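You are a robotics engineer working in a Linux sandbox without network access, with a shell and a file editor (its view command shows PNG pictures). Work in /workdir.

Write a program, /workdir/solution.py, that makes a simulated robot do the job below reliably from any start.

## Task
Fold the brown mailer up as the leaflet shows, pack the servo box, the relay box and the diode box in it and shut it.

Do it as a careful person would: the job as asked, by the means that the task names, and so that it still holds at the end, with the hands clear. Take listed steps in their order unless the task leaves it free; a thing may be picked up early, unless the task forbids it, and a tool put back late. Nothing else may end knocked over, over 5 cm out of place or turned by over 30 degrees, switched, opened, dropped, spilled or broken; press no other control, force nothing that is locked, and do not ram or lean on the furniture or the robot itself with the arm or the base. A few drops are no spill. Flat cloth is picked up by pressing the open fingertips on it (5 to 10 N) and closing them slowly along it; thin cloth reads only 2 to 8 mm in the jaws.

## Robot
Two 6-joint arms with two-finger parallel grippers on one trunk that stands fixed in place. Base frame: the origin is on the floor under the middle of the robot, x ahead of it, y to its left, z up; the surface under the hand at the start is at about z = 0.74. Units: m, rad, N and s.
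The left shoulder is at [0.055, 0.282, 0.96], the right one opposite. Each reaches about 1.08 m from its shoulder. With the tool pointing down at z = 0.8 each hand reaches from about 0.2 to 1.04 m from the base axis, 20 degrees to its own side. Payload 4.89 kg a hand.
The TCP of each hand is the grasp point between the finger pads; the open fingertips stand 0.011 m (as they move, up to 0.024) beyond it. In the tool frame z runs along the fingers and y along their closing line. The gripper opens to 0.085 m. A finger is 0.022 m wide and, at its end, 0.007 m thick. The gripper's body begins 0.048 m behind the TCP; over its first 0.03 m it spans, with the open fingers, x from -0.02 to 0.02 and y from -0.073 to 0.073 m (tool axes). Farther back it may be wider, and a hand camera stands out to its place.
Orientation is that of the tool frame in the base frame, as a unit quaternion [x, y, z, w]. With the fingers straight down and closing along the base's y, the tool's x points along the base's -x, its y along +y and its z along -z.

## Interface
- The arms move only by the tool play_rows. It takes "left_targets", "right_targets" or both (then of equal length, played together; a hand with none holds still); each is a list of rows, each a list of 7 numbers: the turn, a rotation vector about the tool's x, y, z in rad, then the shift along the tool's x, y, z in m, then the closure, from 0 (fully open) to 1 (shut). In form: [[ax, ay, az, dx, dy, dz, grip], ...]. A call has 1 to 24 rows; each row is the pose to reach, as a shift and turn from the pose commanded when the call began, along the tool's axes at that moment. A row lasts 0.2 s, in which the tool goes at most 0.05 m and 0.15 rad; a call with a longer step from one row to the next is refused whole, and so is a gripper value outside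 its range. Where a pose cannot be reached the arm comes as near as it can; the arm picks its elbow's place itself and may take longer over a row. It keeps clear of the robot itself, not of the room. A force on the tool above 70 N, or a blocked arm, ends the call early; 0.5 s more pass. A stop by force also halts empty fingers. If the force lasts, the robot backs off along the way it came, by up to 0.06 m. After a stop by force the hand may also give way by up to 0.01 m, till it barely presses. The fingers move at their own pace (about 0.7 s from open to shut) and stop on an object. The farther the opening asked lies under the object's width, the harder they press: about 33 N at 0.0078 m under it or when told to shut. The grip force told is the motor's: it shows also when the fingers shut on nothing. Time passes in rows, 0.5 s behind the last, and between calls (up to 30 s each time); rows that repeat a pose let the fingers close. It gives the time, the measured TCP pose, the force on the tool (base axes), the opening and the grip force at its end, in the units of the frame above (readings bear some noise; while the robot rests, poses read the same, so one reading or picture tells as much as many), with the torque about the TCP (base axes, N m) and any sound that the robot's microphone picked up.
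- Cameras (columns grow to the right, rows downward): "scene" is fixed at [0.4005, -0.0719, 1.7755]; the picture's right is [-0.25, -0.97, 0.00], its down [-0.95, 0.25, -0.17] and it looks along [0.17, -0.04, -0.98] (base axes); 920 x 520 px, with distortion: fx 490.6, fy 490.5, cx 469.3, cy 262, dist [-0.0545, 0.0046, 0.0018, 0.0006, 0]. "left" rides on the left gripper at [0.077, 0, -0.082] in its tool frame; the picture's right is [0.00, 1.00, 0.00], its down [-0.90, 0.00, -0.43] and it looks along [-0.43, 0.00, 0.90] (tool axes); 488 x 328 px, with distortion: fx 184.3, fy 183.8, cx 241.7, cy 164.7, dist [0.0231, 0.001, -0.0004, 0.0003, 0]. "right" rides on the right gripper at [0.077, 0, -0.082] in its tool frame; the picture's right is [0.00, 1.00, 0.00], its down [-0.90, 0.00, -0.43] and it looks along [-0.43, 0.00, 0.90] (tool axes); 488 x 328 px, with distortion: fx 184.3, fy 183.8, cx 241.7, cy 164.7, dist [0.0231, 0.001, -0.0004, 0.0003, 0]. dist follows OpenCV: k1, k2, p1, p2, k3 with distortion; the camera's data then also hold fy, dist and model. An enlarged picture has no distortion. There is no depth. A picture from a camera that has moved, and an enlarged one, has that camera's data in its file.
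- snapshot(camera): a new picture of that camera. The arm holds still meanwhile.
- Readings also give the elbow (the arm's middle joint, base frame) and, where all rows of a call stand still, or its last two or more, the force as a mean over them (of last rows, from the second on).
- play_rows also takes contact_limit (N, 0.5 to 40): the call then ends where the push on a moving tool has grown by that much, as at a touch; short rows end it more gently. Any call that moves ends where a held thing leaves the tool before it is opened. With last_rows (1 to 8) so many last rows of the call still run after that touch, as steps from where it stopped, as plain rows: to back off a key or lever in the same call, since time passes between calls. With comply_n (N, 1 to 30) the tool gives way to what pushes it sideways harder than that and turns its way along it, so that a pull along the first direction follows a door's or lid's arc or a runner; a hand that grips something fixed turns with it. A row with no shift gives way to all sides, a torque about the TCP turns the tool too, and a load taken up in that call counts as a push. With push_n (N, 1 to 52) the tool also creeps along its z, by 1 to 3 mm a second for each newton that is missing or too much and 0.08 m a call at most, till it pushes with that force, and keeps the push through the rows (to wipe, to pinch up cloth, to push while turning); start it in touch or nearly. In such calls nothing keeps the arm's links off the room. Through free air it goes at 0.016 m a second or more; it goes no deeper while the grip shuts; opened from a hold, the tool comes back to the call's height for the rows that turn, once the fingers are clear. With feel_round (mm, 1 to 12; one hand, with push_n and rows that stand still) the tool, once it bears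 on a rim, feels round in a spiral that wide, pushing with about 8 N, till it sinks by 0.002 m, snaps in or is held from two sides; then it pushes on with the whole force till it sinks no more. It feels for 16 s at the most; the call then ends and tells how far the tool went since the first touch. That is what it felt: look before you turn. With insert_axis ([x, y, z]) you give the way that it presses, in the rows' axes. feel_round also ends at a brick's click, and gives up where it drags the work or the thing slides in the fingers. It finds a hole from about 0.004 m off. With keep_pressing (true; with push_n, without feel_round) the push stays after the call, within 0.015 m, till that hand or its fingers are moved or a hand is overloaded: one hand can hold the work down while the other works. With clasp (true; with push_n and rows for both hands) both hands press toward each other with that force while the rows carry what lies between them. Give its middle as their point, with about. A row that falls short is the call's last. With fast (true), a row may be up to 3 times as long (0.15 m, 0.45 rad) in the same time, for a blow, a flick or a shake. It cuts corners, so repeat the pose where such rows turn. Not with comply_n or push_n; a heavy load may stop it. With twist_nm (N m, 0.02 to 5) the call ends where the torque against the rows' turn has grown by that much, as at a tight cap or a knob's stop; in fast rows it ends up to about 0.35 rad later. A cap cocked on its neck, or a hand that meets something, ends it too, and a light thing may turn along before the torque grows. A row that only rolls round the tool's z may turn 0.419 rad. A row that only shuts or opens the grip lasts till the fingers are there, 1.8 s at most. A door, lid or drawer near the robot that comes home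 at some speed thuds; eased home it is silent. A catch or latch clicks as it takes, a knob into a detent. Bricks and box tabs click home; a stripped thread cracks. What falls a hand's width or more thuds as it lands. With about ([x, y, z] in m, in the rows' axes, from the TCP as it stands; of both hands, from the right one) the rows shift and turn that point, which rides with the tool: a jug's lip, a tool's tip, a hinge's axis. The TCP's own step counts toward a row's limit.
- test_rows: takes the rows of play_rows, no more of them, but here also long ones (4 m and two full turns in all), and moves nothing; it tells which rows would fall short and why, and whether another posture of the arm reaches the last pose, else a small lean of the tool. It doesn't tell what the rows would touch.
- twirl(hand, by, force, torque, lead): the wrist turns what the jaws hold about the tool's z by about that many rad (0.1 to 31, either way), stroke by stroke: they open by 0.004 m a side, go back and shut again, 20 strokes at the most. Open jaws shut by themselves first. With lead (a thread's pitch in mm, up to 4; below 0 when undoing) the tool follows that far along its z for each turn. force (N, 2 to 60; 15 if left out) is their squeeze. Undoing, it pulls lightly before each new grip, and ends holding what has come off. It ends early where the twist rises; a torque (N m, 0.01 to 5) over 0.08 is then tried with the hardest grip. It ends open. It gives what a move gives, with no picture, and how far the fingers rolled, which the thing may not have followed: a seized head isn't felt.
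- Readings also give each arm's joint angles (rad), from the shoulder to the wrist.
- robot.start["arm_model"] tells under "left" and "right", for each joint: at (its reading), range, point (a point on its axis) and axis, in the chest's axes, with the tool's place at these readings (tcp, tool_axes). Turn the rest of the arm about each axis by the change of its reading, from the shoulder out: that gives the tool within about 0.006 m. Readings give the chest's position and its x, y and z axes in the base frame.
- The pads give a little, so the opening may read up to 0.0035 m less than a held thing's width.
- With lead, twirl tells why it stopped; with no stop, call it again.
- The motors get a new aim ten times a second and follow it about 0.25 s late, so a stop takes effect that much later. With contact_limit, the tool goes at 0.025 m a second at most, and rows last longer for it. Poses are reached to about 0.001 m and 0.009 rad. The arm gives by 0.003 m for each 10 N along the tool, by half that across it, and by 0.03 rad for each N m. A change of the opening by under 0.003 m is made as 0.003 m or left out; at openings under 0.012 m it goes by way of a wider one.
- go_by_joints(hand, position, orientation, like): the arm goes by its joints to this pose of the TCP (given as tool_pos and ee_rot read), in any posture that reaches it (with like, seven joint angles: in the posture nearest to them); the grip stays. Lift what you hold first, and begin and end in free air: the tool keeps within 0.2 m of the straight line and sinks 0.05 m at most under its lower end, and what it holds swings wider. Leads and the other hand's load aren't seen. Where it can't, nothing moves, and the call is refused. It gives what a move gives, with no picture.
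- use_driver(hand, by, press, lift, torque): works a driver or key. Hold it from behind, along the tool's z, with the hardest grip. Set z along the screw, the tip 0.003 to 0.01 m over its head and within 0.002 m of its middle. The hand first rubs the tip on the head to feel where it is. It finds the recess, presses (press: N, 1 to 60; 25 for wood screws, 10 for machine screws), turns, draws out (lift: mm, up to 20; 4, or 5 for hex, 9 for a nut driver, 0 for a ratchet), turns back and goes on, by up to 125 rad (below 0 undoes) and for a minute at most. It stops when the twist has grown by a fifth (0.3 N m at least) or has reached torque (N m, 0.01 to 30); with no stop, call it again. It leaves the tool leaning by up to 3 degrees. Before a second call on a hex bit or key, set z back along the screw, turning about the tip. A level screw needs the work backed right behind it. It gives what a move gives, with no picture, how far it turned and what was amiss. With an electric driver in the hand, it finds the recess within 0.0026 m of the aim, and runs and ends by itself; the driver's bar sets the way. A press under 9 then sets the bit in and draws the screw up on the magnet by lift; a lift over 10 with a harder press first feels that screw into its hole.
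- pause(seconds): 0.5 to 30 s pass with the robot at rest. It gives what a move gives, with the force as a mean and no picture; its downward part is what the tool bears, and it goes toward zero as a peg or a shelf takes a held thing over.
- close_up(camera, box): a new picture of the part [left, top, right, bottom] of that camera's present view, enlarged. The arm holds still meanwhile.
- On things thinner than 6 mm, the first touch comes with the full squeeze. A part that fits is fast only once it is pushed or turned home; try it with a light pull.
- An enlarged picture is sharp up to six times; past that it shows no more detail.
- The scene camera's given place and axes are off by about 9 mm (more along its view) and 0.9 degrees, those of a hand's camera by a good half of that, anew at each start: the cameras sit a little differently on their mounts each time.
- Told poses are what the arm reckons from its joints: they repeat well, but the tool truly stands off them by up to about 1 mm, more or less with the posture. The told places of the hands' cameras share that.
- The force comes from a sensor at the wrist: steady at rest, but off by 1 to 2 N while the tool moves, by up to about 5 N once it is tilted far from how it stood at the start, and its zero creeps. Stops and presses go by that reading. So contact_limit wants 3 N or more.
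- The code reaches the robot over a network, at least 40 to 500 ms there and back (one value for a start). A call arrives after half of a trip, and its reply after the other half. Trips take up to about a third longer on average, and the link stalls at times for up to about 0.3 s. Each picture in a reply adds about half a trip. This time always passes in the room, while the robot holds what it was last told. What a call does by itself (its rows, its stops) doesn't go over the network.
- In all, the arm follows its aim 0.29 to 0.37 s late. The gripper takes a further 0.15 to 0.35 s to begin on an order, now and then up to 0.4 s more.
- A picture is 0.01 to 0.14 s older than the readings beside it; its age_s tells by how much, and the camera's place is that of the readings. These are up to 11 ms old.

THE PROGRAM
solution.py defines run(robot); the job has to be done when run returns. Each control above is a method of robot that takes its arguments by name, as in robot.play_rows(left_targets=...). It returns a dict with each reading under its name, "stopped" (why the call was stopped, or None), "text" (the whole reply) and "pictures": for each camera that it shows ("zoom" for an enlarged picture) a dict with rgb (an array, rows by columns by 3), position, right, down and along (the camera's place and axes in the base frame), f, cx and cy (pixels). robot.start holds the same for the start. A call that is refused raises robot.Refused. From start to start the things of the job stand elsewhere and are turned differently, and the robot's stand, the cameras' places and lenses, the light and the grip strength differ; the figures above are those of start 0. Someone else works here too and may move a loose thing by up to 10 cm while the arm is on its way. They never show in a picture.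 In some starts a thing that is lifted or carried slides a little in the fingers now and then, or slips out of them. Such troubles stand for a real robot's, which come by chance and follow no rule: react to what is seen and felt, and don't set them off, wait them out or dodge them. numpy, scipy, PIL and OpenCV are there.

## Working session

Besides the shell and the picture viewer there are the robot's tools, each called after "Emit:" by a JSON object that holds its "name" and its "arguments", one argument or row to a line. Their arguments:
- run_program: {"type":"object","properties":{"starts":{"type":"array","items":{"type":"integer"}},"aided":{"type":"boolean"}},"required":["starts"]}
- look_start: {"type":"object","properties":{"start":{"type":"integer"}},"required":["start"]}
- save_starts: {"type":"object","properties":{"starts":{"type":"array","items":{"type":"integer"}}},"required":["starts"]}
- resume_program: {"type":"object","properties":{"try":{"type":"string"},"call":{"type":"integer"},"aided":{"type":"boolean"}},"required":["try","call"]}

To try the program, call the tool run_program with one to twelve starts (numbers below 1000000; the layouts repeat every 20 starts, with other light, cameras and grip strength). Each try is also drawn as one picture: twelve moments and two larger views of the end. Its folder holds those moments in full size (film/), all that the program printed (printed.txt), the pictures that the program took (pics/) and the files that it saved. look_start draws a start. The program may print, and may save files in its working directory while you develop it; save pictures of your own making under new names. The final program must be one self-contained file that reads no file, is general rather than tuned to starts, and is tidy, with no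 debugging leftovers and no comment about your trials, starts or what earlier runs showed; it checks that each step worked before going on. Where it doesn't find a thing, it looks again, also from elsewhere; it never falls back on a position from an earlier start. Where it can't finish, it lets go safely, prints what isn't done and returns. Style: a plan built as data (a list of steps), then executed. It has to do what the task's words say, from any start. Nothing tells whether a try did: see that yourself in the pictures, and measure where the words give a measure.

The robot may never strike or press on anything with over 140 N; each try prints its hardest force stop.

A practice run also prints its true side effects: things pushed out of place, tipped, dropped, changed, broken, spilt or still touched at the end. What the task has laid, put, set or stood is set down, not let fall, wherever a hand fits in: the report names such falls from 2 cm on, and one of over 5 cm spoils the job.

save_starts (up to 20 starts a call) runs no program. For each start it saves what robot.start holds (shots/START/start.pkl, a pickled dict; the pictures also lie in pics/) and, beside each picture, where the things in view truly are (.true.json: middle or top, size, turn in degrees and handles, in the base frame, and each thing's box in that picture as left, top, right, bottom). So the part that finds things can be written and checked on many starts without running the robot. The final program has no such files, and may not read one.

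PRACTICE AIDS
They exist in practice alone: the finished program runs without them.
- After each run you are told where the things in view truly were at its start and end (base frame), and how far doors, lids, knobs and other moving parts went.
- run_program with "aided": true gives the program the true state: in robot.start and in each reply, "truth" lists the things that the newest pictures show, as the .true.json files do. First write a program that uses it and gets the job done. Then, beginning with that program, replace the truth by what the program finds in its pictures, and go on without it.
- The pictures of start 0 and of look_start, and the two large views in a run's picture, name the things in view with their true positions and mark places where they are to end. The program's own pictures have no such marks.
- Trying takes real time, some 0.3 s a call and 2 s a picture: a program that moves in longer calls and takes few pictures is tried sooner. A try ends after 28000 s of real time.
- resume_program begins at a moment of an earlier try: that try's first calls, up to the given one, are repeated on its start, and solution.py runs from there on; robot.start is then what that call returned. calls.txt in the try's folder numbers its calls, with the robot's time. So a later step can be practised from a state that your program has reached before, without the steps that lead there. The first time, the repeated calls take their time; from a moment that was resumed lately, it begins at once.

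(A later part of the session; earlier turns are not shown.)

Emit:
{"name": "run_program", "arguments": {
  "starts": [28,29,31,33,34,35,36,38,39],
  "aided": true
}}

```text
start 28: the program ran to its end; ended at 655 s after 333 calls; force stops 0; side effects: none; picture: runs/052_start28/film.png
truly, at the start (base frame, m): brown mailer middle [0.562, 0.087, 0.741], turned -88.0 degrees; servo box middle [0.386, 0.163, 0.75], turned -66.0 degrees; brown mailer inside top [0.566, 0.087, 0.743], turned -88.0 degrees; relay box middle [0.753, -0.094, 0.75], turned -159.0 degrees; diode box middle [0.476, -0.172, 0.75], turned 144.0 degrees; brown mailer left wall top middle [0.556, 0.236, 0.741], turned to 0.0 degrees (shut 90.0, open 0.0); brown mailer left outer wall middle [0.557, 0.204, 0.741], turned to -0.0 degrees (shut 90.0, open 0.0); brown mailer left inner wall middle [0.554, 0.268, 0.741], turned to 0.0 degrees (shut 90.0, open 0.0); brown mailer left back ear middle [0.639, 0.199, 0.741], turned to 0.0 degrees (shut 90.0, open 0.0); brown mailer left front ear middle [0.476, 0.192, 0.741], turned to -0.0 degrees (shut 90.0, open 0.0); brown mailer left lid wing middle [0.723, 0.192, 0.741], turned to 0.0 degrees (shut 90.0, open 0.0); brown mailer back wall middle [0.645, 0.09, 0.741], turned to -0.0 degrees (shut 90.0, open 0.0); brown mailer front wall middle [0.48, 0.083, 0.741], turned to 0.0 degrees (shut 90.0, open 0.0); brown mailer right inner wall middle [0.57, -0.095, 0.741], turned to 0.0 degrees (shut 90.0, open 0.0); brown mailer lid middle [0.726, 0.094, 0.741], turned to -0.0 degrees (shut 90.0, open 0.0); brown mailer right wall top middle [0.569, -0.063, 0.741], turned to 0.0 degrees (shut 90.0, open 0.0)
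truly, at the end (base frame, m): brown mailer middle [0.459, 0.01, 0.742], turned -90.0 degrees; servo box middle [0.362, -0.584, 0.75], turned -90.0 degrees; brown mailer inside top [0.463, 0.01, 0.743], turned -90.0 degrees; relay box middle [0.399, -0.366, 0.75], turned -90.0 degrees; diode box middle [0.4, -0.48, 0.75], turned 90.0 degrees; brown mailer right lid wing middle [0.513, -0.088, 0.853], turned to 0.1 degrees (shut 90.0, open 0.0); brown mailer right front ear middle [0.428, -0.076, 0.77], turned to 86.1 degrees (shut 90.0, open 0.0); brown mailer right back ear middle [0.489, -0.076, 0.769], turned to 85.7 degrees (shut 90.0, open 0.0); brown mailer right wall top middle [0.459, -0.139, 0.742], turned to -1.0 degrees (shut 90.0, open 0.0); brown mailer right inner wall middle [0.459, -0.171, 0.742], turned to 1.0 degrees (shut 90.0, open 0.0); brown mailer right outer wall middle [0.459, -0.107, 0.742], turned to -0.0 degrees (shut 90.0, open 0.0); brown mailer left lid wing middle [0.512, 0.109, 0.853], turned to 0.4 degrees (shut 90.0, open 0.0); brown mailer lid middle [0.513, 0.011, 0.852], turned to 0.6 degrees (shut 90.0, open 0.0); brown mailer tuck flap middle [0.511, 0.011, 0.93], turned to 1.0 degrees (shut 90.0, open 0.0); brown mailer left inner wall middle [0.459, 0.185, 0.763], turned to 1.0 degrees (shut 90.0, open 0.0); brown mailer left front ear middle [0.428, 0.096, 0.769], turned to 87.5 degrees (shut 90.0, open 0.0)
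truly, parts that move: brown mailer left wall top turns from 90 (shut) to 0 (open) degrees: 0 at the start, -0.8 to 40.3 on the way, 35.3 at the end; brown mailer left outer wall turns from 90 (shut) to 0 (open) degrees: -0 at the start, -1.6 to 3.3 on the way, 0.3 at the end; brown mailer left inner wall turns from 90 (shut) to 0 (open) degrees: 0 at the start, -1.2 to 9.7 on the way, 1 at the end; brown mailer left back ear turns from 90 (shut) to 0 (open) degrees: 0 at the start, -62.7 to 160.9 on the way, 85.1 at the end; brown mailer left front ear turns from 90 (shut) to 0 (open) degrees: -0 at the start, -68.9 to 167.4 on the way, 87.5 at the end; brown mailer left lid wing turns from 90 (shut) to 0 (open) degrees: 0 at the start, 0 to 0.7 on the way, 0.4 at the end; brown mailer back wall turns from 90 (shut) to 0 (open) degrees: -0 at the start, -0 to 159.4 on the way, 90 at the end; brown mailer front wall turns from 90 (shut) to 0 (open) degrees: 0 at the start, 0 to 161.4 on the way, 89.2 at the end
FAILED 19 roll the left side wall in call 328
roll the left side wall in x6 t 654
(458.9,10.4,-89.9) FW=89 BW=90 LFE=88 LBE=-32 RFE=86 RBE=86

start 29: the program ran to its end; ended at 625 s after 344 calls; force stops 0; side effects: none; picture: runs/052_start29/film.png
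truly, at the start (base frame, m): brown mailer middle [0.611, 0.083, 0.741], turned 158.0 degrees; servo box middle [0.578, 0.288, 0.75], turned 180.0 degrees; brown mailer inside top [0.61, 0.079, 0.743], turned 158.0 degrees; relay box middle [0.796, -0.201, 0.75], turned 72.0 degrees; diode box middle [0.353, -0.112, 0.75], turned 4.0 degrees; brown mailer left lid wing middle [0.64, -0.107, 0.741], turned to 0.0 degrees (shut 90.0, open 0.0); brown mailer tuck flap middle [0.52, -0.141, 0.741], turned to -0.0 degrees (shut 90.0, open 0.0); brown mailer lid middle [0.55, -0.069, 0.741], turned to -0.0 degrees (shut 90.0, open 0.0); brown mailer left back ear middle [0.681, -0.034, 0.741], turned to 0.0 degrees (shut 90.0, open 0.0); brown mailer back wall middle [0.58, 0.006, 0.741], turned to -0.0 degrees (shut 90.0, open 0.0); brown mailer right lid wing middle [0.458, -0.033, 0.741], turned to 0.0 degrees (shut 90.0, open 0.0); brown mailer left outer wall middle [0.72, 0.039, 0.741], turned to -0.0 degrees (shut 90.0, open 0.0); brown mailer right front ear middle [0.541, 0.199, 0.741], turned to -0.0 degrees (shut 90.0, open 0.0); brown mailer right back ear middle [0.48, 0.048, 0.741], turned to 0.0 degrees (shut 90.0, open 0.0); brown mailer left wall top middle [0.75, 0.027, 0.741], turned to 0.0 degrees (shut 90.0, open 0.0); brown mailer left inner wall middle [0.78, 0.015, 0.741], turned to 0.0 degrees (shut 90.0, open 0.0)
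truly, at the end (base frame, m): brown mailer middle [0.459, -0.001, 0.742], turned -89.0 degrees; servo box middle [0.368, -0.568, 0.75], turned -90.0 degrees; brown mailer inside top [0.463, -0.001, 0.743], turned -89.0 degrees; diode box middle [0.45, -0.496, 0.75], turned 90.0 degrees; brown mailer right lid wing middle [0.518, -0.098, 0.853], turned to 0.1 degrees (shut 90.0, open 0.0); brown mailer right front ear middle [0.429, -0.088, 0.77], turned to 84.9 degrees (shut 90.0, open 0.0); brown mailer right back ear middle [0.492, -0.087, 0.77], turned to 84.5 degrees (shut 90.0, open 0.0); brown mailer right wall top middle [0.462, -0.151, 0.742], turned to -1.0 degrees (shut 90.0, open 0.0); brown mailer right inner wall middle [0.462, -0.182, 0.742], turned to 1.0 degrees (shut 90.0, open 0.0); brown mailer right outer wall middle [0.461, -0.118, 0.742], turned to -0.0 degrees (shut 90.0, open 0.0); brown mailer left lid wing middle [0.514, 0.099, 0.852], turned to 0.5 degrees (shut 90.0, open 0.0); brown mailer lid middle [0.516, 0.0, 0.852], turned to 0.7 degrees (shut 90.0, open 0.0); brown mailer tuck flap middle [0.518, 0.0, 0.93], turned to 1.1 degrees (shut 90.0, open 0.0); brown mailer left inner wall middle [0.455, 0.176, 0.759], turned to -0.0 degrees (shut 90.0, open 0.0); brown mailer front wall middle [0.403, -0.002, 0.77], turned to 87.7 degrees (shut 90.0, open 0.0); brown mailer back wall middle [0.514, 0.0, 0.771], turned to 87.8 degrees (shut 90.0, open 0.0)
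truly, parts that move: brown mailer left lid wing turns from 90 (shut) to 0 (open) degrees: 0 at the start, 0 to 0.7 on the way, 0.5 at the end; brown mailer tuck flap turns from 90 (shut) to 0 (open) degrees: -0 at the start, -0 to 3 on the way, 1.1 at the end; brown mailer lid turns from 90 (shut) to 0 (open) degrees: -0 at the start, -0 to 13.3 on the way, 0.7 at the end; brown mailer left back ear turns from 90 (shut) to 0 (open) degrees: 0 at the start, -48.9 to 158.3 on the way, 82.3 at the end; brown mailer back wall turns from 90 (shut) to 0 (open) degrees: -0 at the start, -0 to 155.5 on the way, 87.8 at the end; brown mailer right lid wing turns from 90 (shut) to 0 (open) degrees: 0 at the start, 0 to 0.2 on the way, 0.1 at the end; brown mailer left outer wall turns from 90 (shut) to 0 (open) degrees: -0 at the start, -0.9 to 4 on the way, 0.2 at the end; brown mailer right front ear turns from 90 (shut) to 0 (open) degrees: -0 at the start, -63.8 to 164.7 on the way, 84.9 at the end
FAILED 19 roll the left side wall in call 340
move the mailer to the work place x2; roll the left side wall in x6 t 625
(458.9,-0.9,-89.0) FW=88 BW=88 LFE=86 LBE=-24 RFE=85 RBE=84

start 31: the program ran to its end; ended at 674 s after 332 calls; force stops 0; side effects: none; picture: runs/052_start31/film.png
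truly, at the start (base frame, m): brown mailer middle [0.632, 0.024, 0.741], turned -101.0 degrees; servo box middle [0.496, 0.204, 0.75], turned -12.0 degrees; brown mailer inside top [0.636, 0.023, 0.743], turned -101.0 degrees; relay box middle [0.52, -0.228, 0.75], turned -67.0 degrees; diode box middle [0.819, -0.196, 0.75], turned 76.0 degrees; brown mailer left front ear middle [0.574, 0.147, 0.741], turned to -0.0 degrees (shut 90.0, open 0.0); brown mailer right inner wall middle [0.597, -0.154, 0.741], turned to 0.0 degrees (shut 90.0, open 0.0); brown mailer right wall top middle [0.603, -0.123, 0.741], turned to 0.0 degrees (shut 90.0, open 0.0); brown mailer left inner wall middle [0.668, 0.202, 0.741], turned to 0.0 degrees (shut 90.0, open 0.0); brown mailer left wall top middle [0.662, 0.171, 0.741], turned to 0.0 degrees (shut 90.0, open 0.0); brown mailer left outer wall middle [0.655, 0.139, 0.741], turned to -0.0 degrees (shut 90.0, open 0.0); brown mailer right back ear middle [0.691, -0.098, 0.741], turned to 0.0 degrees (shut 90.0, open 0.0); brown mailer right outer wall middle [0.609, -0.091, 0.741], turned to -0.0 degrees (shut 90.0, open 0.0); brown mailer front wall middle [0.551, 0.04, 0.741], turned to 0.0 degrees (shut 90.0, open 0.0); brown mailer right lid wing middle [0.775, -0.105, 0.741], turned to 0.0 degrees (shut 90.0, open 0.0); brown mailer right front ear middle [0.531, -0.066, 0.741], turned to -0.0 degrees (shut 90.0, open 0.0)
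truly, at the end (base frame, m): brown mailer middle [0.46, 0.001, 0.742], turned -89.0 degrees; servo box middle [0.495, -0.56, 0.75], turned -90.0 degrees; brown mailer inside top [0.464, 0.001, 0.743], turned -89.0 degrees; diode box middle [0.417, -0.481, 0.75], turned 90.0 degrees; brown mailer right lid wing middle [0.518, -0.096, 0.853], turned to 0.1 degrees (shut 90.0, open 0.0); brown mailer right front ear middle [0.43, -0.086, 0.769], turned to 86.1 degrees (shut 90.0, open 0.0); brown mailer right back ear middle [0.492, -0.085, 0.77], turned to 86.2 degrees (shut 90.0, open 0.0); brown mailer right wall top middle [0.462, -0.149, 0.742], turned to -1.0 degrees (shut 90.0, open 0.0); brown mailer right inner wall middle [0.462, -0.181, 0.742], turned to 1.0 degrees (shut 90.0, open 0.0); brown mailer right outer wall middle [0.461, -0.116, 0.742], turned to -0.0 degrees (shut 90.0, open 0.0); brown mailer left lid wing middle [0.515, 0.1, 0.853], turned to 0.4 degrees (shut 90.0, open 0.0); brown mailer lid middle [0.516, 0.002, 0.852], turned to 0.6 degrees (shut 90.0, open 0.0); brown mailer tuck flap middle [0.517, 0.002, 0.93], turned to 1.0 degrees (shut 90.0, open 0.0); brown mailer left inner wall middle [0.457, 0.175, 0.763], turned to 1.0 degrees (shut 90.0, open 0.0); brown mailer front wall middle [0.405, 0.0, 0.77], turned to 89.7 degrees (shut 90.0, open 0.0); brown mailer back wall middle [0.514, 0.002, 0.771], turned to 88.2 degrees (shut 90.0, open 0.0)
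truly, parts that move: brown mailer left front ear turns from 90 (shut) to 0 (open) degrees: -0 at the start, -66 to 168 on the way, 87.9 at the end; brown mailer right inner wall turns from 90 (shut) to 0 (open) degrees: 0 at the start, 0 to 1.3 on the way, 1 at the end; brown mailer right wall top turns from 90 (shut) to 0 (open) degrees: 0 at the start, -1.1 to 0 on the way, -1 at the end; brown mailer left inner wall turns from 90 (shut) to 0 (open) degrees: 0 at the start, -0.8 to 9 on the way, 1 at the end; brown mailer left wall top turns from 90 (shut) to 0 (open) degrees: 0 at the start, -0.9 to 40.2 on the way, 36.2 at the end; brown mailer left outer wall turns from 90 (shut) to 0 (open) degrees: -0 at the start, -1.4 to 3.6 on the way, 0.3 at the end; brown mailer right back ear turns from 90 (shut) to 0 (open) degrees: 0 at the start, -45.4 to 162.4 on the way, 86.2 at the end; brown mailer right outer wall turns from 90 (shut) to 0 (open) degrees: -0 at the start, -0.1 to 0.3 on the way, -0 at the end
FAILED 19 roll the left side wall in call 328
roll the left side wall in x6 t 674
(459.9,1.1,-89.2) FW=90 BW=88 LFE=88 LBE=-23 RFE=86 RBE=86

start 33: the program ran to its end; ended at 676 s after 350 calls; force stops 0; side effects: none; picture: runs/052_start33/film.png
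truly, at the start (base frame, m): brown mailer middle [0.629, -0.019, 0.741], turned 64.0 degrees; servo box middle [0.608, 0.172, 0.75], turned -138.0 degrees; brown mailer inside top [0.625, -0.018, 0.743], turned 64.0 degrees; relay box middle [0.642, -0.252, 0.75], turned 63.0 degrees; diode box middle [0.747, -0.285, 0.75], turned 119.0 degrees; brown mailer right lid wing middle [0.524, 0.141, 0.741], turned to 0.0 degrees (shut 90.0, open 0.0); brown mailer right back ear middle [0.603, 0.114, 0.741], turned to 0.0 degrees (shut 90.0, open 0.0); brown mailer right inner wall middle [0.709, 0.144, 0.741], turned to 0.0 degrees (shut 90.0, open 0.0); brown mailer right wall top middle [0.695, 0.115, 0.741], turned to 0.0 degrees (shut 90.0, open 0.0); brown mailer lid middle [0.481, 0.053, 0.741], turned to -0.0 degrees (shut 90.0, open 0.0); brown mailer right outer wall middle [0.68, 0.086, 0.741], turned to -0.0 degrees (shut 90.0, open 0.0); brown mailer tuck flap middle [0.411, 0.087, 0.741], turned to -0.0 degrees (shut 90.0, open 0.0); brown mailer back wall middle [0.554, 0.017, 0.741], turned to -0.0 degrees (shut 90.0, open 0.0); brown mailer left front ear middle [0.654, -0.153, 0.741], turned to -0.0 degrees (shut 90.0, open 0.0); brown mailer right front ear middle [0.75, 0.042, 0.741], turned to -0.0 degrees (shut 90.0, open 0.0); brown mailer left inner wall middle [0.548, -0.182, 0.741], turned to 0.0 degrees (shut 90.0, open 0.0)
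truly, at the end (base frame, m): brown mailer middle [0.456, -0.031, 0.742], turned -89.0 degrees; servo box middle [0.498, -0.576, 0.75], turned -89.0 degrees; brown mailer inside top [0.46, -0.031, 0.743], turned -89.0 degrees; relay box middle [0.472, -0.408, 0.75], turned 91.0 degrees; diode box middle [0.416, -0.503, 0.75], turned 90.0 degrees; brown mailer right lid wing middle [0.51, -0.129, 0.853], turned to 0.1 degrees (shut 90.0, open 0.0); brown mailer right front ear middle [0.427, -0.118, 0.769], turned to 85.9 degrees (shut 90.0, open 0.0); brown mailer right back ear middle [0.487, -0.117, 0.769], turned to 85.9 degrees (shut 90.0, open 0.0); brown mailer right wall top middle [0.458, -0.181, 0.742], turned to -1.0 degrees (shut 90.0, open 0.0); brown mailer right inner wall middle [0.458, -0.213, 0.742], turned to 1.0 degrees (shut 90.0, open 0.0); brown mailer right outer wall middle [0.457, -0.149, 0.742], turned to -0.0 degrees (shut 90.0, open 0.0); brown mailer left lid wing middle [0.508, 0.068, 0.853], turned to 0.4 degrees (shut 90.0, open 0.0); brown mailer lid middle [0.509, -0.031, 0.852], turned to 0.8 degrees (shut 90.0, open 0.0); brown mailer tuck flap middle [0.508, -0.031, 0.93], turned to 1.0 degrees (shut 90.0, open 0.0); brown mailer left inner wall middle [0.455, 0.14, 0.769], turned to 2.2 degrees (shut 90.0, open 0.0); brown mailer front wall middle [0.402, -0.032, 0.77], turned to 89.9 degrees (shut 90.0, open 0.0)
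truly, parts that move: brown mailer right lid wing turns from 90 (shut) to 0 (open) degrees: 0 at the start, 0 to 0.2 on the way, 0.1 at the end; brown mailer right back ear turns from 90 (shut) to 0 (open) degrees: 0 at the start, -61.9 to 162 on the way, 85.9 at the end; brown mailer right inner wall turns from 90 (shut) to 0 (open) degrees: 0 at the start, 0 to 1.2 on the way, 1 at the end; brown mailer right wall top turns from 90 (shut) to 0 (open) degrees: 0 at the start, -1 to 0 on the way, -1 at the end; brown mailer lid turns from 90 (shut) to 0 (open) degrees: -0 at the start, -0 to 14.1 on the way, 0.8 at the end; brown mailer right outer wall turns from 90 (shut) to 0 (open) degrees: -0 at the start, -0.1 to 0.3 on the way, -0 at the end; brown mailer tuck flap turns from 90 (shut) to 0 (open) degrees: -0 at the start, -0 to 2.9 on the way, 1 at the end; brown mailer back wall turns from 90 (shut) to 0 (open) degrees: -0 at the start, -0 to 159.3 on the way, 90.1 at the end
FAILED 19 roll the left side wall in call 346
move the mailer to the work place x2; roll the left side wall in x6 t 676
(456.1,-30.9,-89.4) FW=90 BW=90 LFE=87 LBE=-32 LWT=42 RFE=86 RBE=86

start 34: the program ran to its end; ended at 699 s after 341 calls; force stops 0; side effects: none; picture: runs/052_start34/film.png
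truly, at the start (base frame, m): brown mailer middle [0.578, -0.123, 0.741], turned 17.0 degrees; servo box middle [0.767, 0.104, 0.75], turned 171.0 degrees; brown mailer inside top [0.577, -0.119, 0.743], turned 17.0 degrees; relay box middle [0.53, -0.31, 0.75], turned -80.0 degrees; diode box middle [0.784, -0.281, 0.75], turned 159.0 degrees; brown mailer right lid wing middle [0.624, 0.063, 0.741], turned to 0.0 degrees (shut 90.0, open 0.0); brown mailer right back ear middle [0.659, -0.014, 0.741], turned to 0.0 degrees (shut 90.0, open 0.0); brown mailer lid middle [0.531, 0.034, 0.741], turned to -0.0 degrees (shut 90.0, open 0.0); brown mailer tuck flap middle [0.508, 0.108, 0.741], turned to -0.0 degrees (shut 90.0, open 0.0); brown mailer back wall middle [0.554, -0.044, 0.741], turned to -0.0 degrees (shut 90.0, open 0.0); brown mailer right wall top middle [0.722, -0.08, 0.741], turned to 0.0 degrees (shut 90.0, open 0.0); brown mailer right inner wall middle [0.752, -0.071, 0.741], turned to 0.0 degrees (shut 90.0, open 0.0); brown mailer right outer wall middle [0.691, -0.089, 0.741], turned to -0.0 degrees (shut 90.0, open 0.0); brown mailer left front ear middle [0.498, -0.233, 0.741], turned to -0.0 degrees (shut 90.0, open 0.0); brown mailer left lid wing middle [0.437, 0.006, 0.741], turned to 0.0 degrees (shut 90.0, open 0.0); brown mailer front wall middle [0.602, -0.202, 0.741], turned to 0.0 degrees (shut 90.0, open 0.0)
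truly, at the end (base frame, m): brown mailer middle [0.459, 0.0, 0.742], turned -90.0 degrees; servo box middle [0.503, -0.544, 0.75], turned 90.0 degrees; brown mailer inside top [0.463, 0.0, 0.743], turned -90.0 degrees; relay box middle [0.472, -0.384, 0.75], turned -90.0 degrees; diode box middle [0.416, -0.479, 0.75], turned 90.0 degrees; brown mailer right lid wing middle [0.519, -0.099, 0.852], turned to 0.1 degrees (shut 90.0, open 0.0); brown mailer right front ear middle [0.428, -0.086, 0.769], turned to 86.5 degrees (shut 90.0, open 0.0); brown mailer right back ear middle [0.49, -0.086, 0.771], turned to 87.6 degrees (shut 90.0, open 0.0); brown mailer right wall top middle [0.457, -0.15, 0.742], turned to -0.8 degrees (shut 90.0, open 0.0); brown mailer right inner wall middle [0.457, -0.182, 0.742], turned to 0.8 degrees (shut 90.0, open 0.0); brown mailer right outer wall middle [0.458, -0.117, 0.742], turned to 0.0 degrees (shut 90.0, open 0.0); brown mailer left lid wing middle [0.52, 0.098, 0.852], turned to 0.4 degrees (shut 90.0, open 0.0); brown mailer lid middle [0.519, 0.0, 0.852], turned to 0.7 degrees (shut 90.0, open 0.0); brown mailer tuck flap middle [0.523, 0.0, 0.929], turned to 1.1 degrees (shut 90.0, open 0.0); brown mailer left inner wall middle [0.46, 0.175, 0.762], turned to 0.5 degrees (shut 90.0, open 0.0); brown mailer left front ear middle [0.43, 0.086, 0.769], turned to 86.8 degrees (shut 90.0, open 0.0)
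truly, parts that move: brown mailer right lid wing turns from 90 (shut) to 0 (open) degrees: 0 at the start, 0 to 0.2 on the way, 0.1 at the end; brown mailer right back ear turns from 90 (shut) to 0 (open) degrees: 0 at the start, -53.5 to 164.3 on the way, 87.6 at the end; brown mailer lid turns from 90 (shut) to 0 (open) degrees: -0 at the start, -0.1 to 13.2 on the way, 0.7 at the end; brown mailer tuck flap turns from 90 (shut) to 0 (open) degrees: -0 at the start, -0 to 3 on the way, 1.1 at the end; brown mailer back wall turns from 90 (shut) to 0 (open) degrees: -0 at the start, -0 to 156.8 on the way, 86.2 at the end; brown mailer right wall top turns from 90 (shut) to 0 (open) degrees: 0 at the start, -1.1 to 0 on the way, -0.8 at the end; brown mailer right inner wall turns from 90 (shut) to 0 (open) degrees: 0 at the start, 0 to 1.3 on the way, 0.8 at the end; brown mailer right outer wall turns from 90 (shut) to 0 (open) degrees: -0 at the start, -0.2 to 0.5 on the way, 0 at the end
FAILED 19 roll the left side wall in call 336
move the mailer to the work place x2; roll the left side wall in x6 t 699
(459.0,0.3,-90.4) FW=91 BW=86 LFE=87 LBE=-30 RFE=86 RBE=88

start 35: the program ran to its end; ended at 300 s after 195 calls; force stops 0; side effects: none; picture: runs/052_start35/film.png
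truly, at the start (base frame, m): brown mailer middle [0.525, 0.1, 0.741], turned -150.0 degrees; servo box middle [0.587, 0.298, 0.75], turned -105.0 degrees; brown mailer inside top [0.527, 0.097, 0.743], turned -150.0 degrees; relay box middle [0.511, -0.24, 0.75], turned 94.0 degrees; diode box middle [0.711, -0.204, 0.75], turned 97.0 degrees; brown mailer right lid wing middle [0.522, -0.092, 0.741], turned to 0.0 degrees (shut 90.0, open 0.0); brown mailer tuck flap middle [0.646, -0.11, 0.741], turned to -0.0 degrees (shut 90.0, open 0.0); brown mailer left inner wall middle [0.683, 0.19, 0.741], turned to 0.0 degrees (shut 90.0, open 0.0); brown mailer left front ear middle [0.579, 0.225, 0.741], turned to -0.0 degrees (shut 90.0, open 0.0); brown mailer left wall top middle [0.655, 0.174, 0.741], turned to 0.0 degrees (shut 90.0, open 0.0); brown mailer lid middle [0.607, -0.043, 0.741], turned to -0.0 degrees (shut 90.0, open 0.0); brown mailer left outer wall middle [0.627, 0.158, 0.741], turned to -0.0 degrees (shut 90.0, open 0.0); brown mailer right back ear middle [0.472, -0.025, 0.741], turned to 0.0 degrees (shut 90.0, open 0.0); brown mailer back wall middle [0.567, 0.028, 0.741], turned to -0.0 degrees (shut 90.0, open 0.0); brown mailer left back ear middle [0.66, 0.083, 0.741], turned to 0.0 degrees (shut 90.0, open 0.0); brown mailer front wall middle [0.484, 0.172, 0.741], turned to 0.0 degrees (shut 90.0, open 0.0)
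truly, at the end (base frame, m): brown mailer middle [0.453, 0.0, 0.742], turned -90.0 degrees; servo box middle [0.393, -0.608, 0.75], turned -90.0 degrees; brown mailer inside top [0.457, 0.0, 0.743], turned -90.0 degrees; relay box middle [0.4, -0.384, 0.75], turned 90.0 degrees; diode box middle [0.4, -0.496, 0.75], turned 90.0 degrees; brown mailer left lid wing middle [0.503, 0.098, 0.853], turned to 0.5 degrees (shut 90.0, open 0.0); brown mailer left back ear middle [0.517, 0.106, 0.769], turned to -27.3 degrees (shut 90.0, open 0.0); brown mailer left wall top middle [0.453, 0.15, 0.742], turned to -0.7 degrees (shut 90.0, open 0.0); brown mailer left front ear middle [0.383, 0.108, 0.764], turned to 0.0 degrees (shut 90.0, open 0.0); brown mailer left outer wall middle [0.453, 0.117, 0.742], turned to 0.0 degrees (shut 90.0, open 0.0); brown mailer left inner wall middle [0.452, 0.182, 0.742], turned to 0.7 degrees (shut 90.0, open 0.0); brown mailer right lid wing middle [0.505, -0.098, 0.853], turned to 0.2 degrees (shut 90.0, open 0.0); brown mailer lid middle [0.504, 0.0, 0.852], turned to 0.7 degrees (shut 90.0, open 0.0); brown mailer tuck flap middle [0.501, 0.0, 0.93], turned to 1.3 degrees (shut 90.0, open 0.0); brown mailer right front ear middle [0.385, -0.109, 0.764], turned to 0.0 degrees (shut 90.0, open 0.0); brown mailer back wall middle [0.507, 0.0, 0.771], turned to 91.4 degrees (shut 90.0, open 0.0)
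truly, parts that move: brown mailer right lid wing turns from 90 (shut) to 0 (open) degrees: 0 at the start, 0 to 0.2 on the way, 0.2 at the end; brown mailer tuck flap turns from 90 (shut) to 0 (open) degrees: -0 at the start, -0 to 3 on the way, 1.3 at the end; brown mailer left inner wall turns from 90 (shut) to 0 (open) degrees: 0 at the start, 0 to 1.1 on the way, 0.7 at the end; brown mailer left front ear turns from 90 (shut) to 0 (open) degrees: -0 at the start, -0 to -0 on the way, 0 at the end; brown mailer left wall top turns from 90 (shut) to 0 (open) degrees: 0 at the start, -0.8 to 0.3 on the way, -0.7 at the end; brown mailer lid turns from 90 (shut) to 0 (open) degrees: -0 at the start, -0 to 9.5 on the way, 0.7 at the end; brown mailer left outer wall turns from 90 (shut) to 0 (open) degrees: -0 at the start, -1 to 0.3 on the way, 0 at the end; brown mailer right back ear turns from 90 (shut) to 0 (open) degrees: 0 at the start, -52.7 to 5.3 on the way, -27.4 at the end
FAILED 12 set the back wall upright call 190
set the servo box aside x2; set the back wall upright x4 t 300
(453.7,-0.2,-89.7) FW=56 BW=91 LBE=-27

start 36: the program ran to its end; ended at 614 s after 329 calls; force stops 0; side effects: none; picture: runs/052_start36/film.png
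truly, at the start (base frame, m): brown mailer middle [0.403, -0.027, 0.741], turned -130.0 degrees; servo box middle [0.584, 0.199, 0.75], turned -93.0 degrees; brown mailer inside top [0.406, -0.029, 0.743], turned -130.0 degrees; relay box middle [0.402, -0.273, 0.75], turned 152.0 degrees; diode box middle [0.574, -0.308, 0.75], turned 114.0 degrees; brown mailer left inner wall middle [0.519, 0.113, 0.741], turned to 0.0 degrees (shut 90.0, open 0.0); brown mailer left wall top middle [0.499, 0.089, 0.741], turned to 0.0 degrees (shut 90.0, open 0.0); brown mailer left outer wall middle [0.478, 0.064, 0.741], turned to -0.0 degrees (shut 90.0, open 0.0); brown mailer left back ear middle [0.535, 0.005, 0.741], turned to 0.0 degrees (shut 90.0, open 0.0); brown mailer right lid wing middle [0.468, -0.207, 0.741], turned to 0.0 degrees (shut 90.0, open 0.0); brown mailer tuck flap middle [0.59, -0.181, 0.741], turned to -0.0 degrees (shut 90.0, open 0.0); brown mailer left front ear middle [0.409, 0.109, 0.741], turned to -0.0 degrees (shut 90.0, open 0.0); brown mailer left lid wing middle [0.593, -0.056, 0.741], turned to 0.0 degrees (shut 90.0, open 0.0); brown mailer back wall middle [0.467, -0.08, 0.741], turned to -0.0 degrees (shut 90.0, open 0.0); brown mailer lid middle [0.53, -0.131, 0.741], turned to -0.0 degrees (shut 90.0, open 0.0); mailer leaflet middle [0.839, -0.037, 0.873], turned -69.0 degrees
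truly, at the end (base frame, m): brown mailer middle [0.406, -0.093, 0.742], turned -89.0 degrees; servo box middle [0.311, -0.655, 0.75], turned -90.0 degrees; brown mailer inside top [0.41, -0.093, 0.743], turned -89.0 degrees; diode box middle [0.399, -0.583, 0.75], turned 90.0 degrees; brown mailer right lid wing middle [0.463, -0.19, 0.853], turned to 0.1 degrees (shut 90.0, open 0.0); brown mailer right front ear middle [0.376, -0.18, 0.769], turned to 85.1 degrees (shut 90.0, open 0.0); brown mailer right back ear middle [0.438, -0.179, 0.77], turned to 84.9 degrees (shut 90.0, open 0.0); brown mailer right wall top middle [0.407, -0.242, 0.742], turned to -0.6 degrees (shut 90.0, open 0.0); brown mailer right outer wall middle [0.407, -0.21, 0.742], turned to 0.0 degrees (shut 90.0, open 0.0); brown mailer right inner wall middle [0.408, -0.274, 0.742], turned to 0.7 degrees (shut 90.0, open 0.0); brown mailer left lid wing middle [0.46, 0.006, 0.853], turned to 0.3 degrees (shut 90.0, open 0.0); brown mailer lid middle [0.462, -0.092, 0.852], turned to 0.7 degrees (shut 90.0, open 0.0); brown mailer tuck flap middle [0.462, -0.092, 0.93], turned to 1.1 degrees (shut 90.0, open 0.0); brown mailer front wall middle [0.352, -0.093, 0.77], turned to 89.9 degrees (shut 90.0, open 0.0); brown mailer back wall middle [0.46, -0.092, 0.771], turned to 88.7 degrees (shut 90.0, open 0.0); brown mailer left inner wall middle [0.403, 0.085, 0.759], turned to 0.1 degrees (shut 90.0, open 0.0)
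truly, parts that move: brown mailer left inner wall turns from 90 (shut) to 0 (open) degrees: 0 at the start, -1.1 to 10.6 on the way, 0.1 at the end; brown mailer left wall top turns from 90 (shut) to 0 (open) degrees: 0 at the start, -0.8 to 34.7 on the way, 27.9 at the end; brown mailer left outer wall turns from 90 (shut) to 0 (open) degrees: -0 at the start, -1.4 to 2.7 on the way, 0.5 at the end; brown mailer left back ear turns from 90 (shut) to 0 (open) degrees: 0 at the start, -52.3 to 160.8 on the way, 81.6 at the end; brown mailer right lid wing turns from 90 (shut) to 0 (open) degrees: 0 at the start, 0 to 0.2 on the way, 0.1 at the end; brown mailer tuck flap turns from 90 (shut) to 0 (open) degrees: -0 at the start, -0 to 3 on the way, 1.1 at the end; brown mailer left front ear turns from 90 (shut) to 0 (open) degrees: -0 at the start, -72.5 to 164.6 on the way, 85.2 at the end; brown mailer left lid wing turns from 90 (shut) to 0 (open) degrees: 0 at the start, 0 to 0.6 on the way, 0.3 at the end
FAILED 19 roll the left side wall in call 325
roll the left side wall in x6 t 614
(405.9,-92.7,-89.3) FW=90 BW=89 LFE=85 LBE=-27 LWT=28 RFE=85 RBE=85

start 38: the program ran to its end; ended at 602 s after 342 calls; force stops 0; side effects: none; picture: runs/052_start38/film.png
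truly, at the start (base frame, m): brown mailer middle [0.464, -0.025, 0.741], turned 48.0 degrees; servo box middle [0.501, 0.219, 0.75], turned 53.0 degrees; brown mailer inside top [0.461, -0.022, 0.743], turned 48.0 degrees; relay box middle [0.645, -0.16, 0.75], turned -121.0 degrees; diode box middle [0.646, -0.268, 0.75], turned -83.0 degrees; brown mailer right inner wall middle [0.585, 0.111, 0.741], turned to 0.0 degrees (shut 90.0, open 0.0); brown mailer right wall top middle [0.564, 0.087, 0.741], turned to 0.0 degrees (shut 90.0, open 0.0); brown mailer right back ear middle [0.476, 0.111, 0.741], turned to 0.0 degrees (shut 90.0, open 0.0); brown mailer right outer wall middle [0.542, 0.063, 0.741], turned to -0.0 degrees (shut 90.0, open 0.0); brown mailer left front ear middle [0.452, -0.16, 0.741], turned to -0.0 degrees (shut 90.0, open 0.0); brown mailer right lid wing middle [0.407, 0.158, 0.741], turned to 0.0 degrees (shut 90.0, open 0.0); brown mailer front wall middle [0.526, -0.08, 0.741], turned to 0.0 degrees (shut 90.0, open 0.0); brown mailer right front ear middle [0.597, 0.002, 0.741], turned to -0.0 degrees (shut 90.0, open 0.0); mailer leaflet middle [0.849, -0.038, 0.873], turned -93.0 degrees; brown mailer left outer wall middle [0.386, -0.112, 0.741], turned to -0.0 degrees (shut 90.0, open 0.0); brown mailer left wall top middle [0.364, -0.136, 0.741], turned to 0.0 degrees (shut 90.0, open 0.0)
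truly, at the end (base frame, m): brown mailer middle [0.431, -0.002, 0.742], turned -90.0 degrees; servo box middle [0.399, -0.608, 0.75], turned 90.0 degrees; brown mailer inside top [0.435, -0.002, 0.743], turned -90.0 degrees; relay box middle [0.401, -0.385, 0.75], turned -90.0 degrees; diode box middle [0.4, -0.497, 0.75], turned -90.0 degrees; brown mailer right lid wing middle [0.491, -0.099, 0.852], turned to 0.1 degrees (shut 90.0, open 0.0); brown mailer right front ear middle [0.401, -0.089, 0.769], turned to 84.7 degrees (shut 90.0, open 0.0); brown mailer right back ear middle [0.463, -0.088, 0.771], turned to 85.2 degrees (shut 90.0, open 0.0); brown mailer right wall top middle [0.431, -0.151, 0.742], turned to -1.1 degrees (shut 90.0, open 0.0); brown mailer right inner wall middle [0.431, -0.183, 0.742], turned to 1.1 degrees (shut 90.0, open 0.0); brown mailer right outer wall middle [0.431, -0.119, 0.742], turned to 0.0 degrees (shut 90.0, open 0.0); brown mailer left lid wing middle [0.49, 0.097, 0.852], turned to 0.4 degrees (shut 90.0, open 0.0); brown mailer lid middle [0.491, -0.001, 0.852], turned to 0.8 degrees (shut 90.0, open 0.0); brown mailer tuck flap middle [0.494, -0.001, 0.929], turned to 1.1 degrees (shut 90.0, open 0.0); brown mailer left inner wall middle [0.43, 0.176, 0.758], turned to 0.7 degrees (shut 90.0, open 0.0); brown mailer left front ear middle [0.4, 0.085, 0.769], turned to 85.5 degrees (shut 90.0, open 0.0)
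truly, parts that move: brown mailer right inner wall turns from 90 (shut) to 0 (open) degrees: 0 at the start, 0 to 1.3 on the way, 1.1 at the end; brown mailer right wall top turns from 90 (shut) to 0 (open) degrees: 0 at the start, -1.1 to 0 on the way, -1.1 at the end; brown mailer right back ear turns from 90 (shut) to 0 (open) degrees: 0 at the start, -51.2 to 162.5 on the way, 85.2 at the end; brown mailer right outer wall turns from 90 (shut) to 0 (open) degrees: -0 at the start, -0.1 to 0.4 on the way, 0 at the end; brown mailer left front ear turns from 90 (shut) to 0 (open) degrees: -0 at the start, -75.6 to 164.9 on the way, 85.5 at the end; brown mailer right lid wing turns from 90 (shut) to 0 (open) degrees: 0 at the start, 0 to 0.2 on the way, 0.1 at the end; brown mailer front wall turns from 90 (shut) to 0 (open) degrees: 0 at the start, 0 to 162.5 on the way, 90.2 at the end; brown mailer right front ear turns from 90 (shut) to 0 (open) degrees: -0 at the start, -75.6 to 164.2 on the way, 84.7 at the end
FAILED 19 roll the left side wall in call 337
move the mailer to the work place x2; roll the left side wall in x6 t 602
(430.9,-1.7,-89.9) FW=90 BW=86 LFE=86 LBE=-26 RFE=85 RBE=85

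start 39: the program ran to its end; ended at 634 s after 329 calls; force stops 0; side effects: none; picture: runs/052_start39/film.png
truly, at the start (base frame, m): brown mailer middle [0.603, -0.008, 0.741], turned -56.0 degrees; servo box middle [0.465, 0.24, 0.75], turned -37.0 degrees; brown mailer inside top [0.606, -0.005, 0.743], turned -56.0 degrees; relay box middle [0.533, -0.202, 0.75], turned -83.0 degrees; diode box middle [0.838, -0.121, 0.75], turned 112.0 degrees; brown mailer left lid wing middle [0.683, 0.167, 0.741], turned to 0.0 degrees (shut 90.0, open 0.0); brown mailer left back ear middle [0.608, 0.128, 0.741], turned to 0.0 degrees (shut 90.0, open 0.0); brown mailer right inner wall middle [0.705, -0.157, 0.741], turned to 0.0 degrees (shut 90.0, open 0.0); brown mailer lid middle [0.738, 0.086, 0.741], turned to -0.0 degrees (shut 90.0, open 0.0); brown mailer tuck flap middle [0.802, 0.13, 0.741], turned to -0.0 degrees (shut 90.0, open 0.0); brown mailer right wall top middle [0.687, -0.131, 0.741], turned to 0.0 degrees (shut 90.0, open 0.0); brown mailer left inner wall middle [0.5, 0.142, 0.741], turned to 0.0 degrees (shut 90.0, open 0.0); brown mailer right front ear middle [0.597, -0.143, 0.741], turned to -0.0 degrees (shut 90.0, open 0.0); brown mailer left wall top middle [0.518, 0.116, 0.741], turned to 0.0 degrees (shut 90.0, open 0.0); brown mailer left outer wall middle [0.536, 0.089, 0.741], turned to -0.0 degrees (shut 90.0, open 0.0); brown mailer back wall middle [0.671, 0.04, 0.741], turned to -0.0 degrees (shut 90.0, open 0.0)
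truly, at the end (base frame, m): brown mailer middle [0.46, 0.0, 0.742], turned -90.0 degrees; servo box middle [0.366, -0.575, 0.75], turned -90.0 degrees; brown mailer inside top [0.464, 0.0, 0.743], turned -90.0 degrees; relay box middle [0.449, -0.384, 0.75], turned -90.0 degrees; diode box middle [0.449, -0.496, 0.75], turned 90.0 degrees; brown mailer right lid wing middle [0.517, -0.098, 0.853], turned to 0.1 degrees (shut 90.0, open 0.0); brown mailer right front ear middle [0.43, -0.086, 0.769], turned to 86.8 degrees (shut 90.0, open 0.0); brown mailer right back ear middle [0.491, -0.087, 0.77], turned to 85.6 degrees (shut 90.0, open 0.0); brown mailer right wall top middle [0.46, -0.15, 0.742], turned to -0.8 degrees (shut 90.0, open 0.0); brown mailer right outer wall middle [0.46, -0.118, 0.742], turned to 0.1 degrees (shut 90.0, open 0.0); brown mailer right inner wall middle [0.46, -0.182, 0.742], turned to 0.8 degrees (shut 90.0, open 0.0); brown mailer left lid wing middle [0.516, 0.098, 0.853], turned to 0.4 degrees (shut 90.0, open 0.0); brown mailer lid middle [0.517, 0.0, 0.852], turned to 0.6 degrees (shut 90.0, open 0.0); brown mailer tuck flap middle [0.518, 0.0, 0.93], turned to 1.1 degrees (shut 90.0, open 0.0); brown mailer front wall middle [0.406, 0.0, 0.77], turned to 90.7 degrees (shut 90.0, open 0.0); brown mailer left inner wall middle [0.459, 0.178, 0.756], turned to -0.5 degrees (shut 90.0, open 0.0)
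truly, parts that move: brown mailer left lid wing turns from 90 (shut) to 0 (open) degrees: 0 at the start, 0 to 0.7 on the way, 0.4 at the end; brown mailer left back ear turns from 90 (shut) to 0 (open) degrees: 0 at the start, -56.2 to 161.2 on the way, 85.1 at the end; brown mailer right inner wall turns from 90 (shut) to 0 (open) degrees: 0 at the start, 0 to 1.3 on the way, 0.8 at the end; brown mailer lid turns from 90 (shut) to 0 (open) degrees: -0 at the start, -0 to 13.1 on the way, 0.6 at the end; brown mailer tuck flap turns from 90 (shut) to 0 (open) degrees: -0 at the start, -0 to 2.9 on the way, 1.1 at the end; brown mailer right wall top turns from 90 (shut) to 0 (open) degrees: 0 at the start, -1.1 to 0 on the way, -0.8 at the end; brown mailer left inner wall turns from 90 (shut) to 0 (open) degrees: 0 at the start, -1 to 9.4 on the way, -0.5 at the end; brown mailer right front ear turns from 90 (shut) to 0 (open) degrees: -0 at the start, -74.8 to 167.1 on the way, 86.8 at the end
FAILED 19 roll the left side wall in call 324
roll the left side wall in x6 t 633
(460.0,0.0,-90.0) FW=91 BW=88 LFE=89 LBE=-31 LWT=24 RFE=87 RBE=86
```

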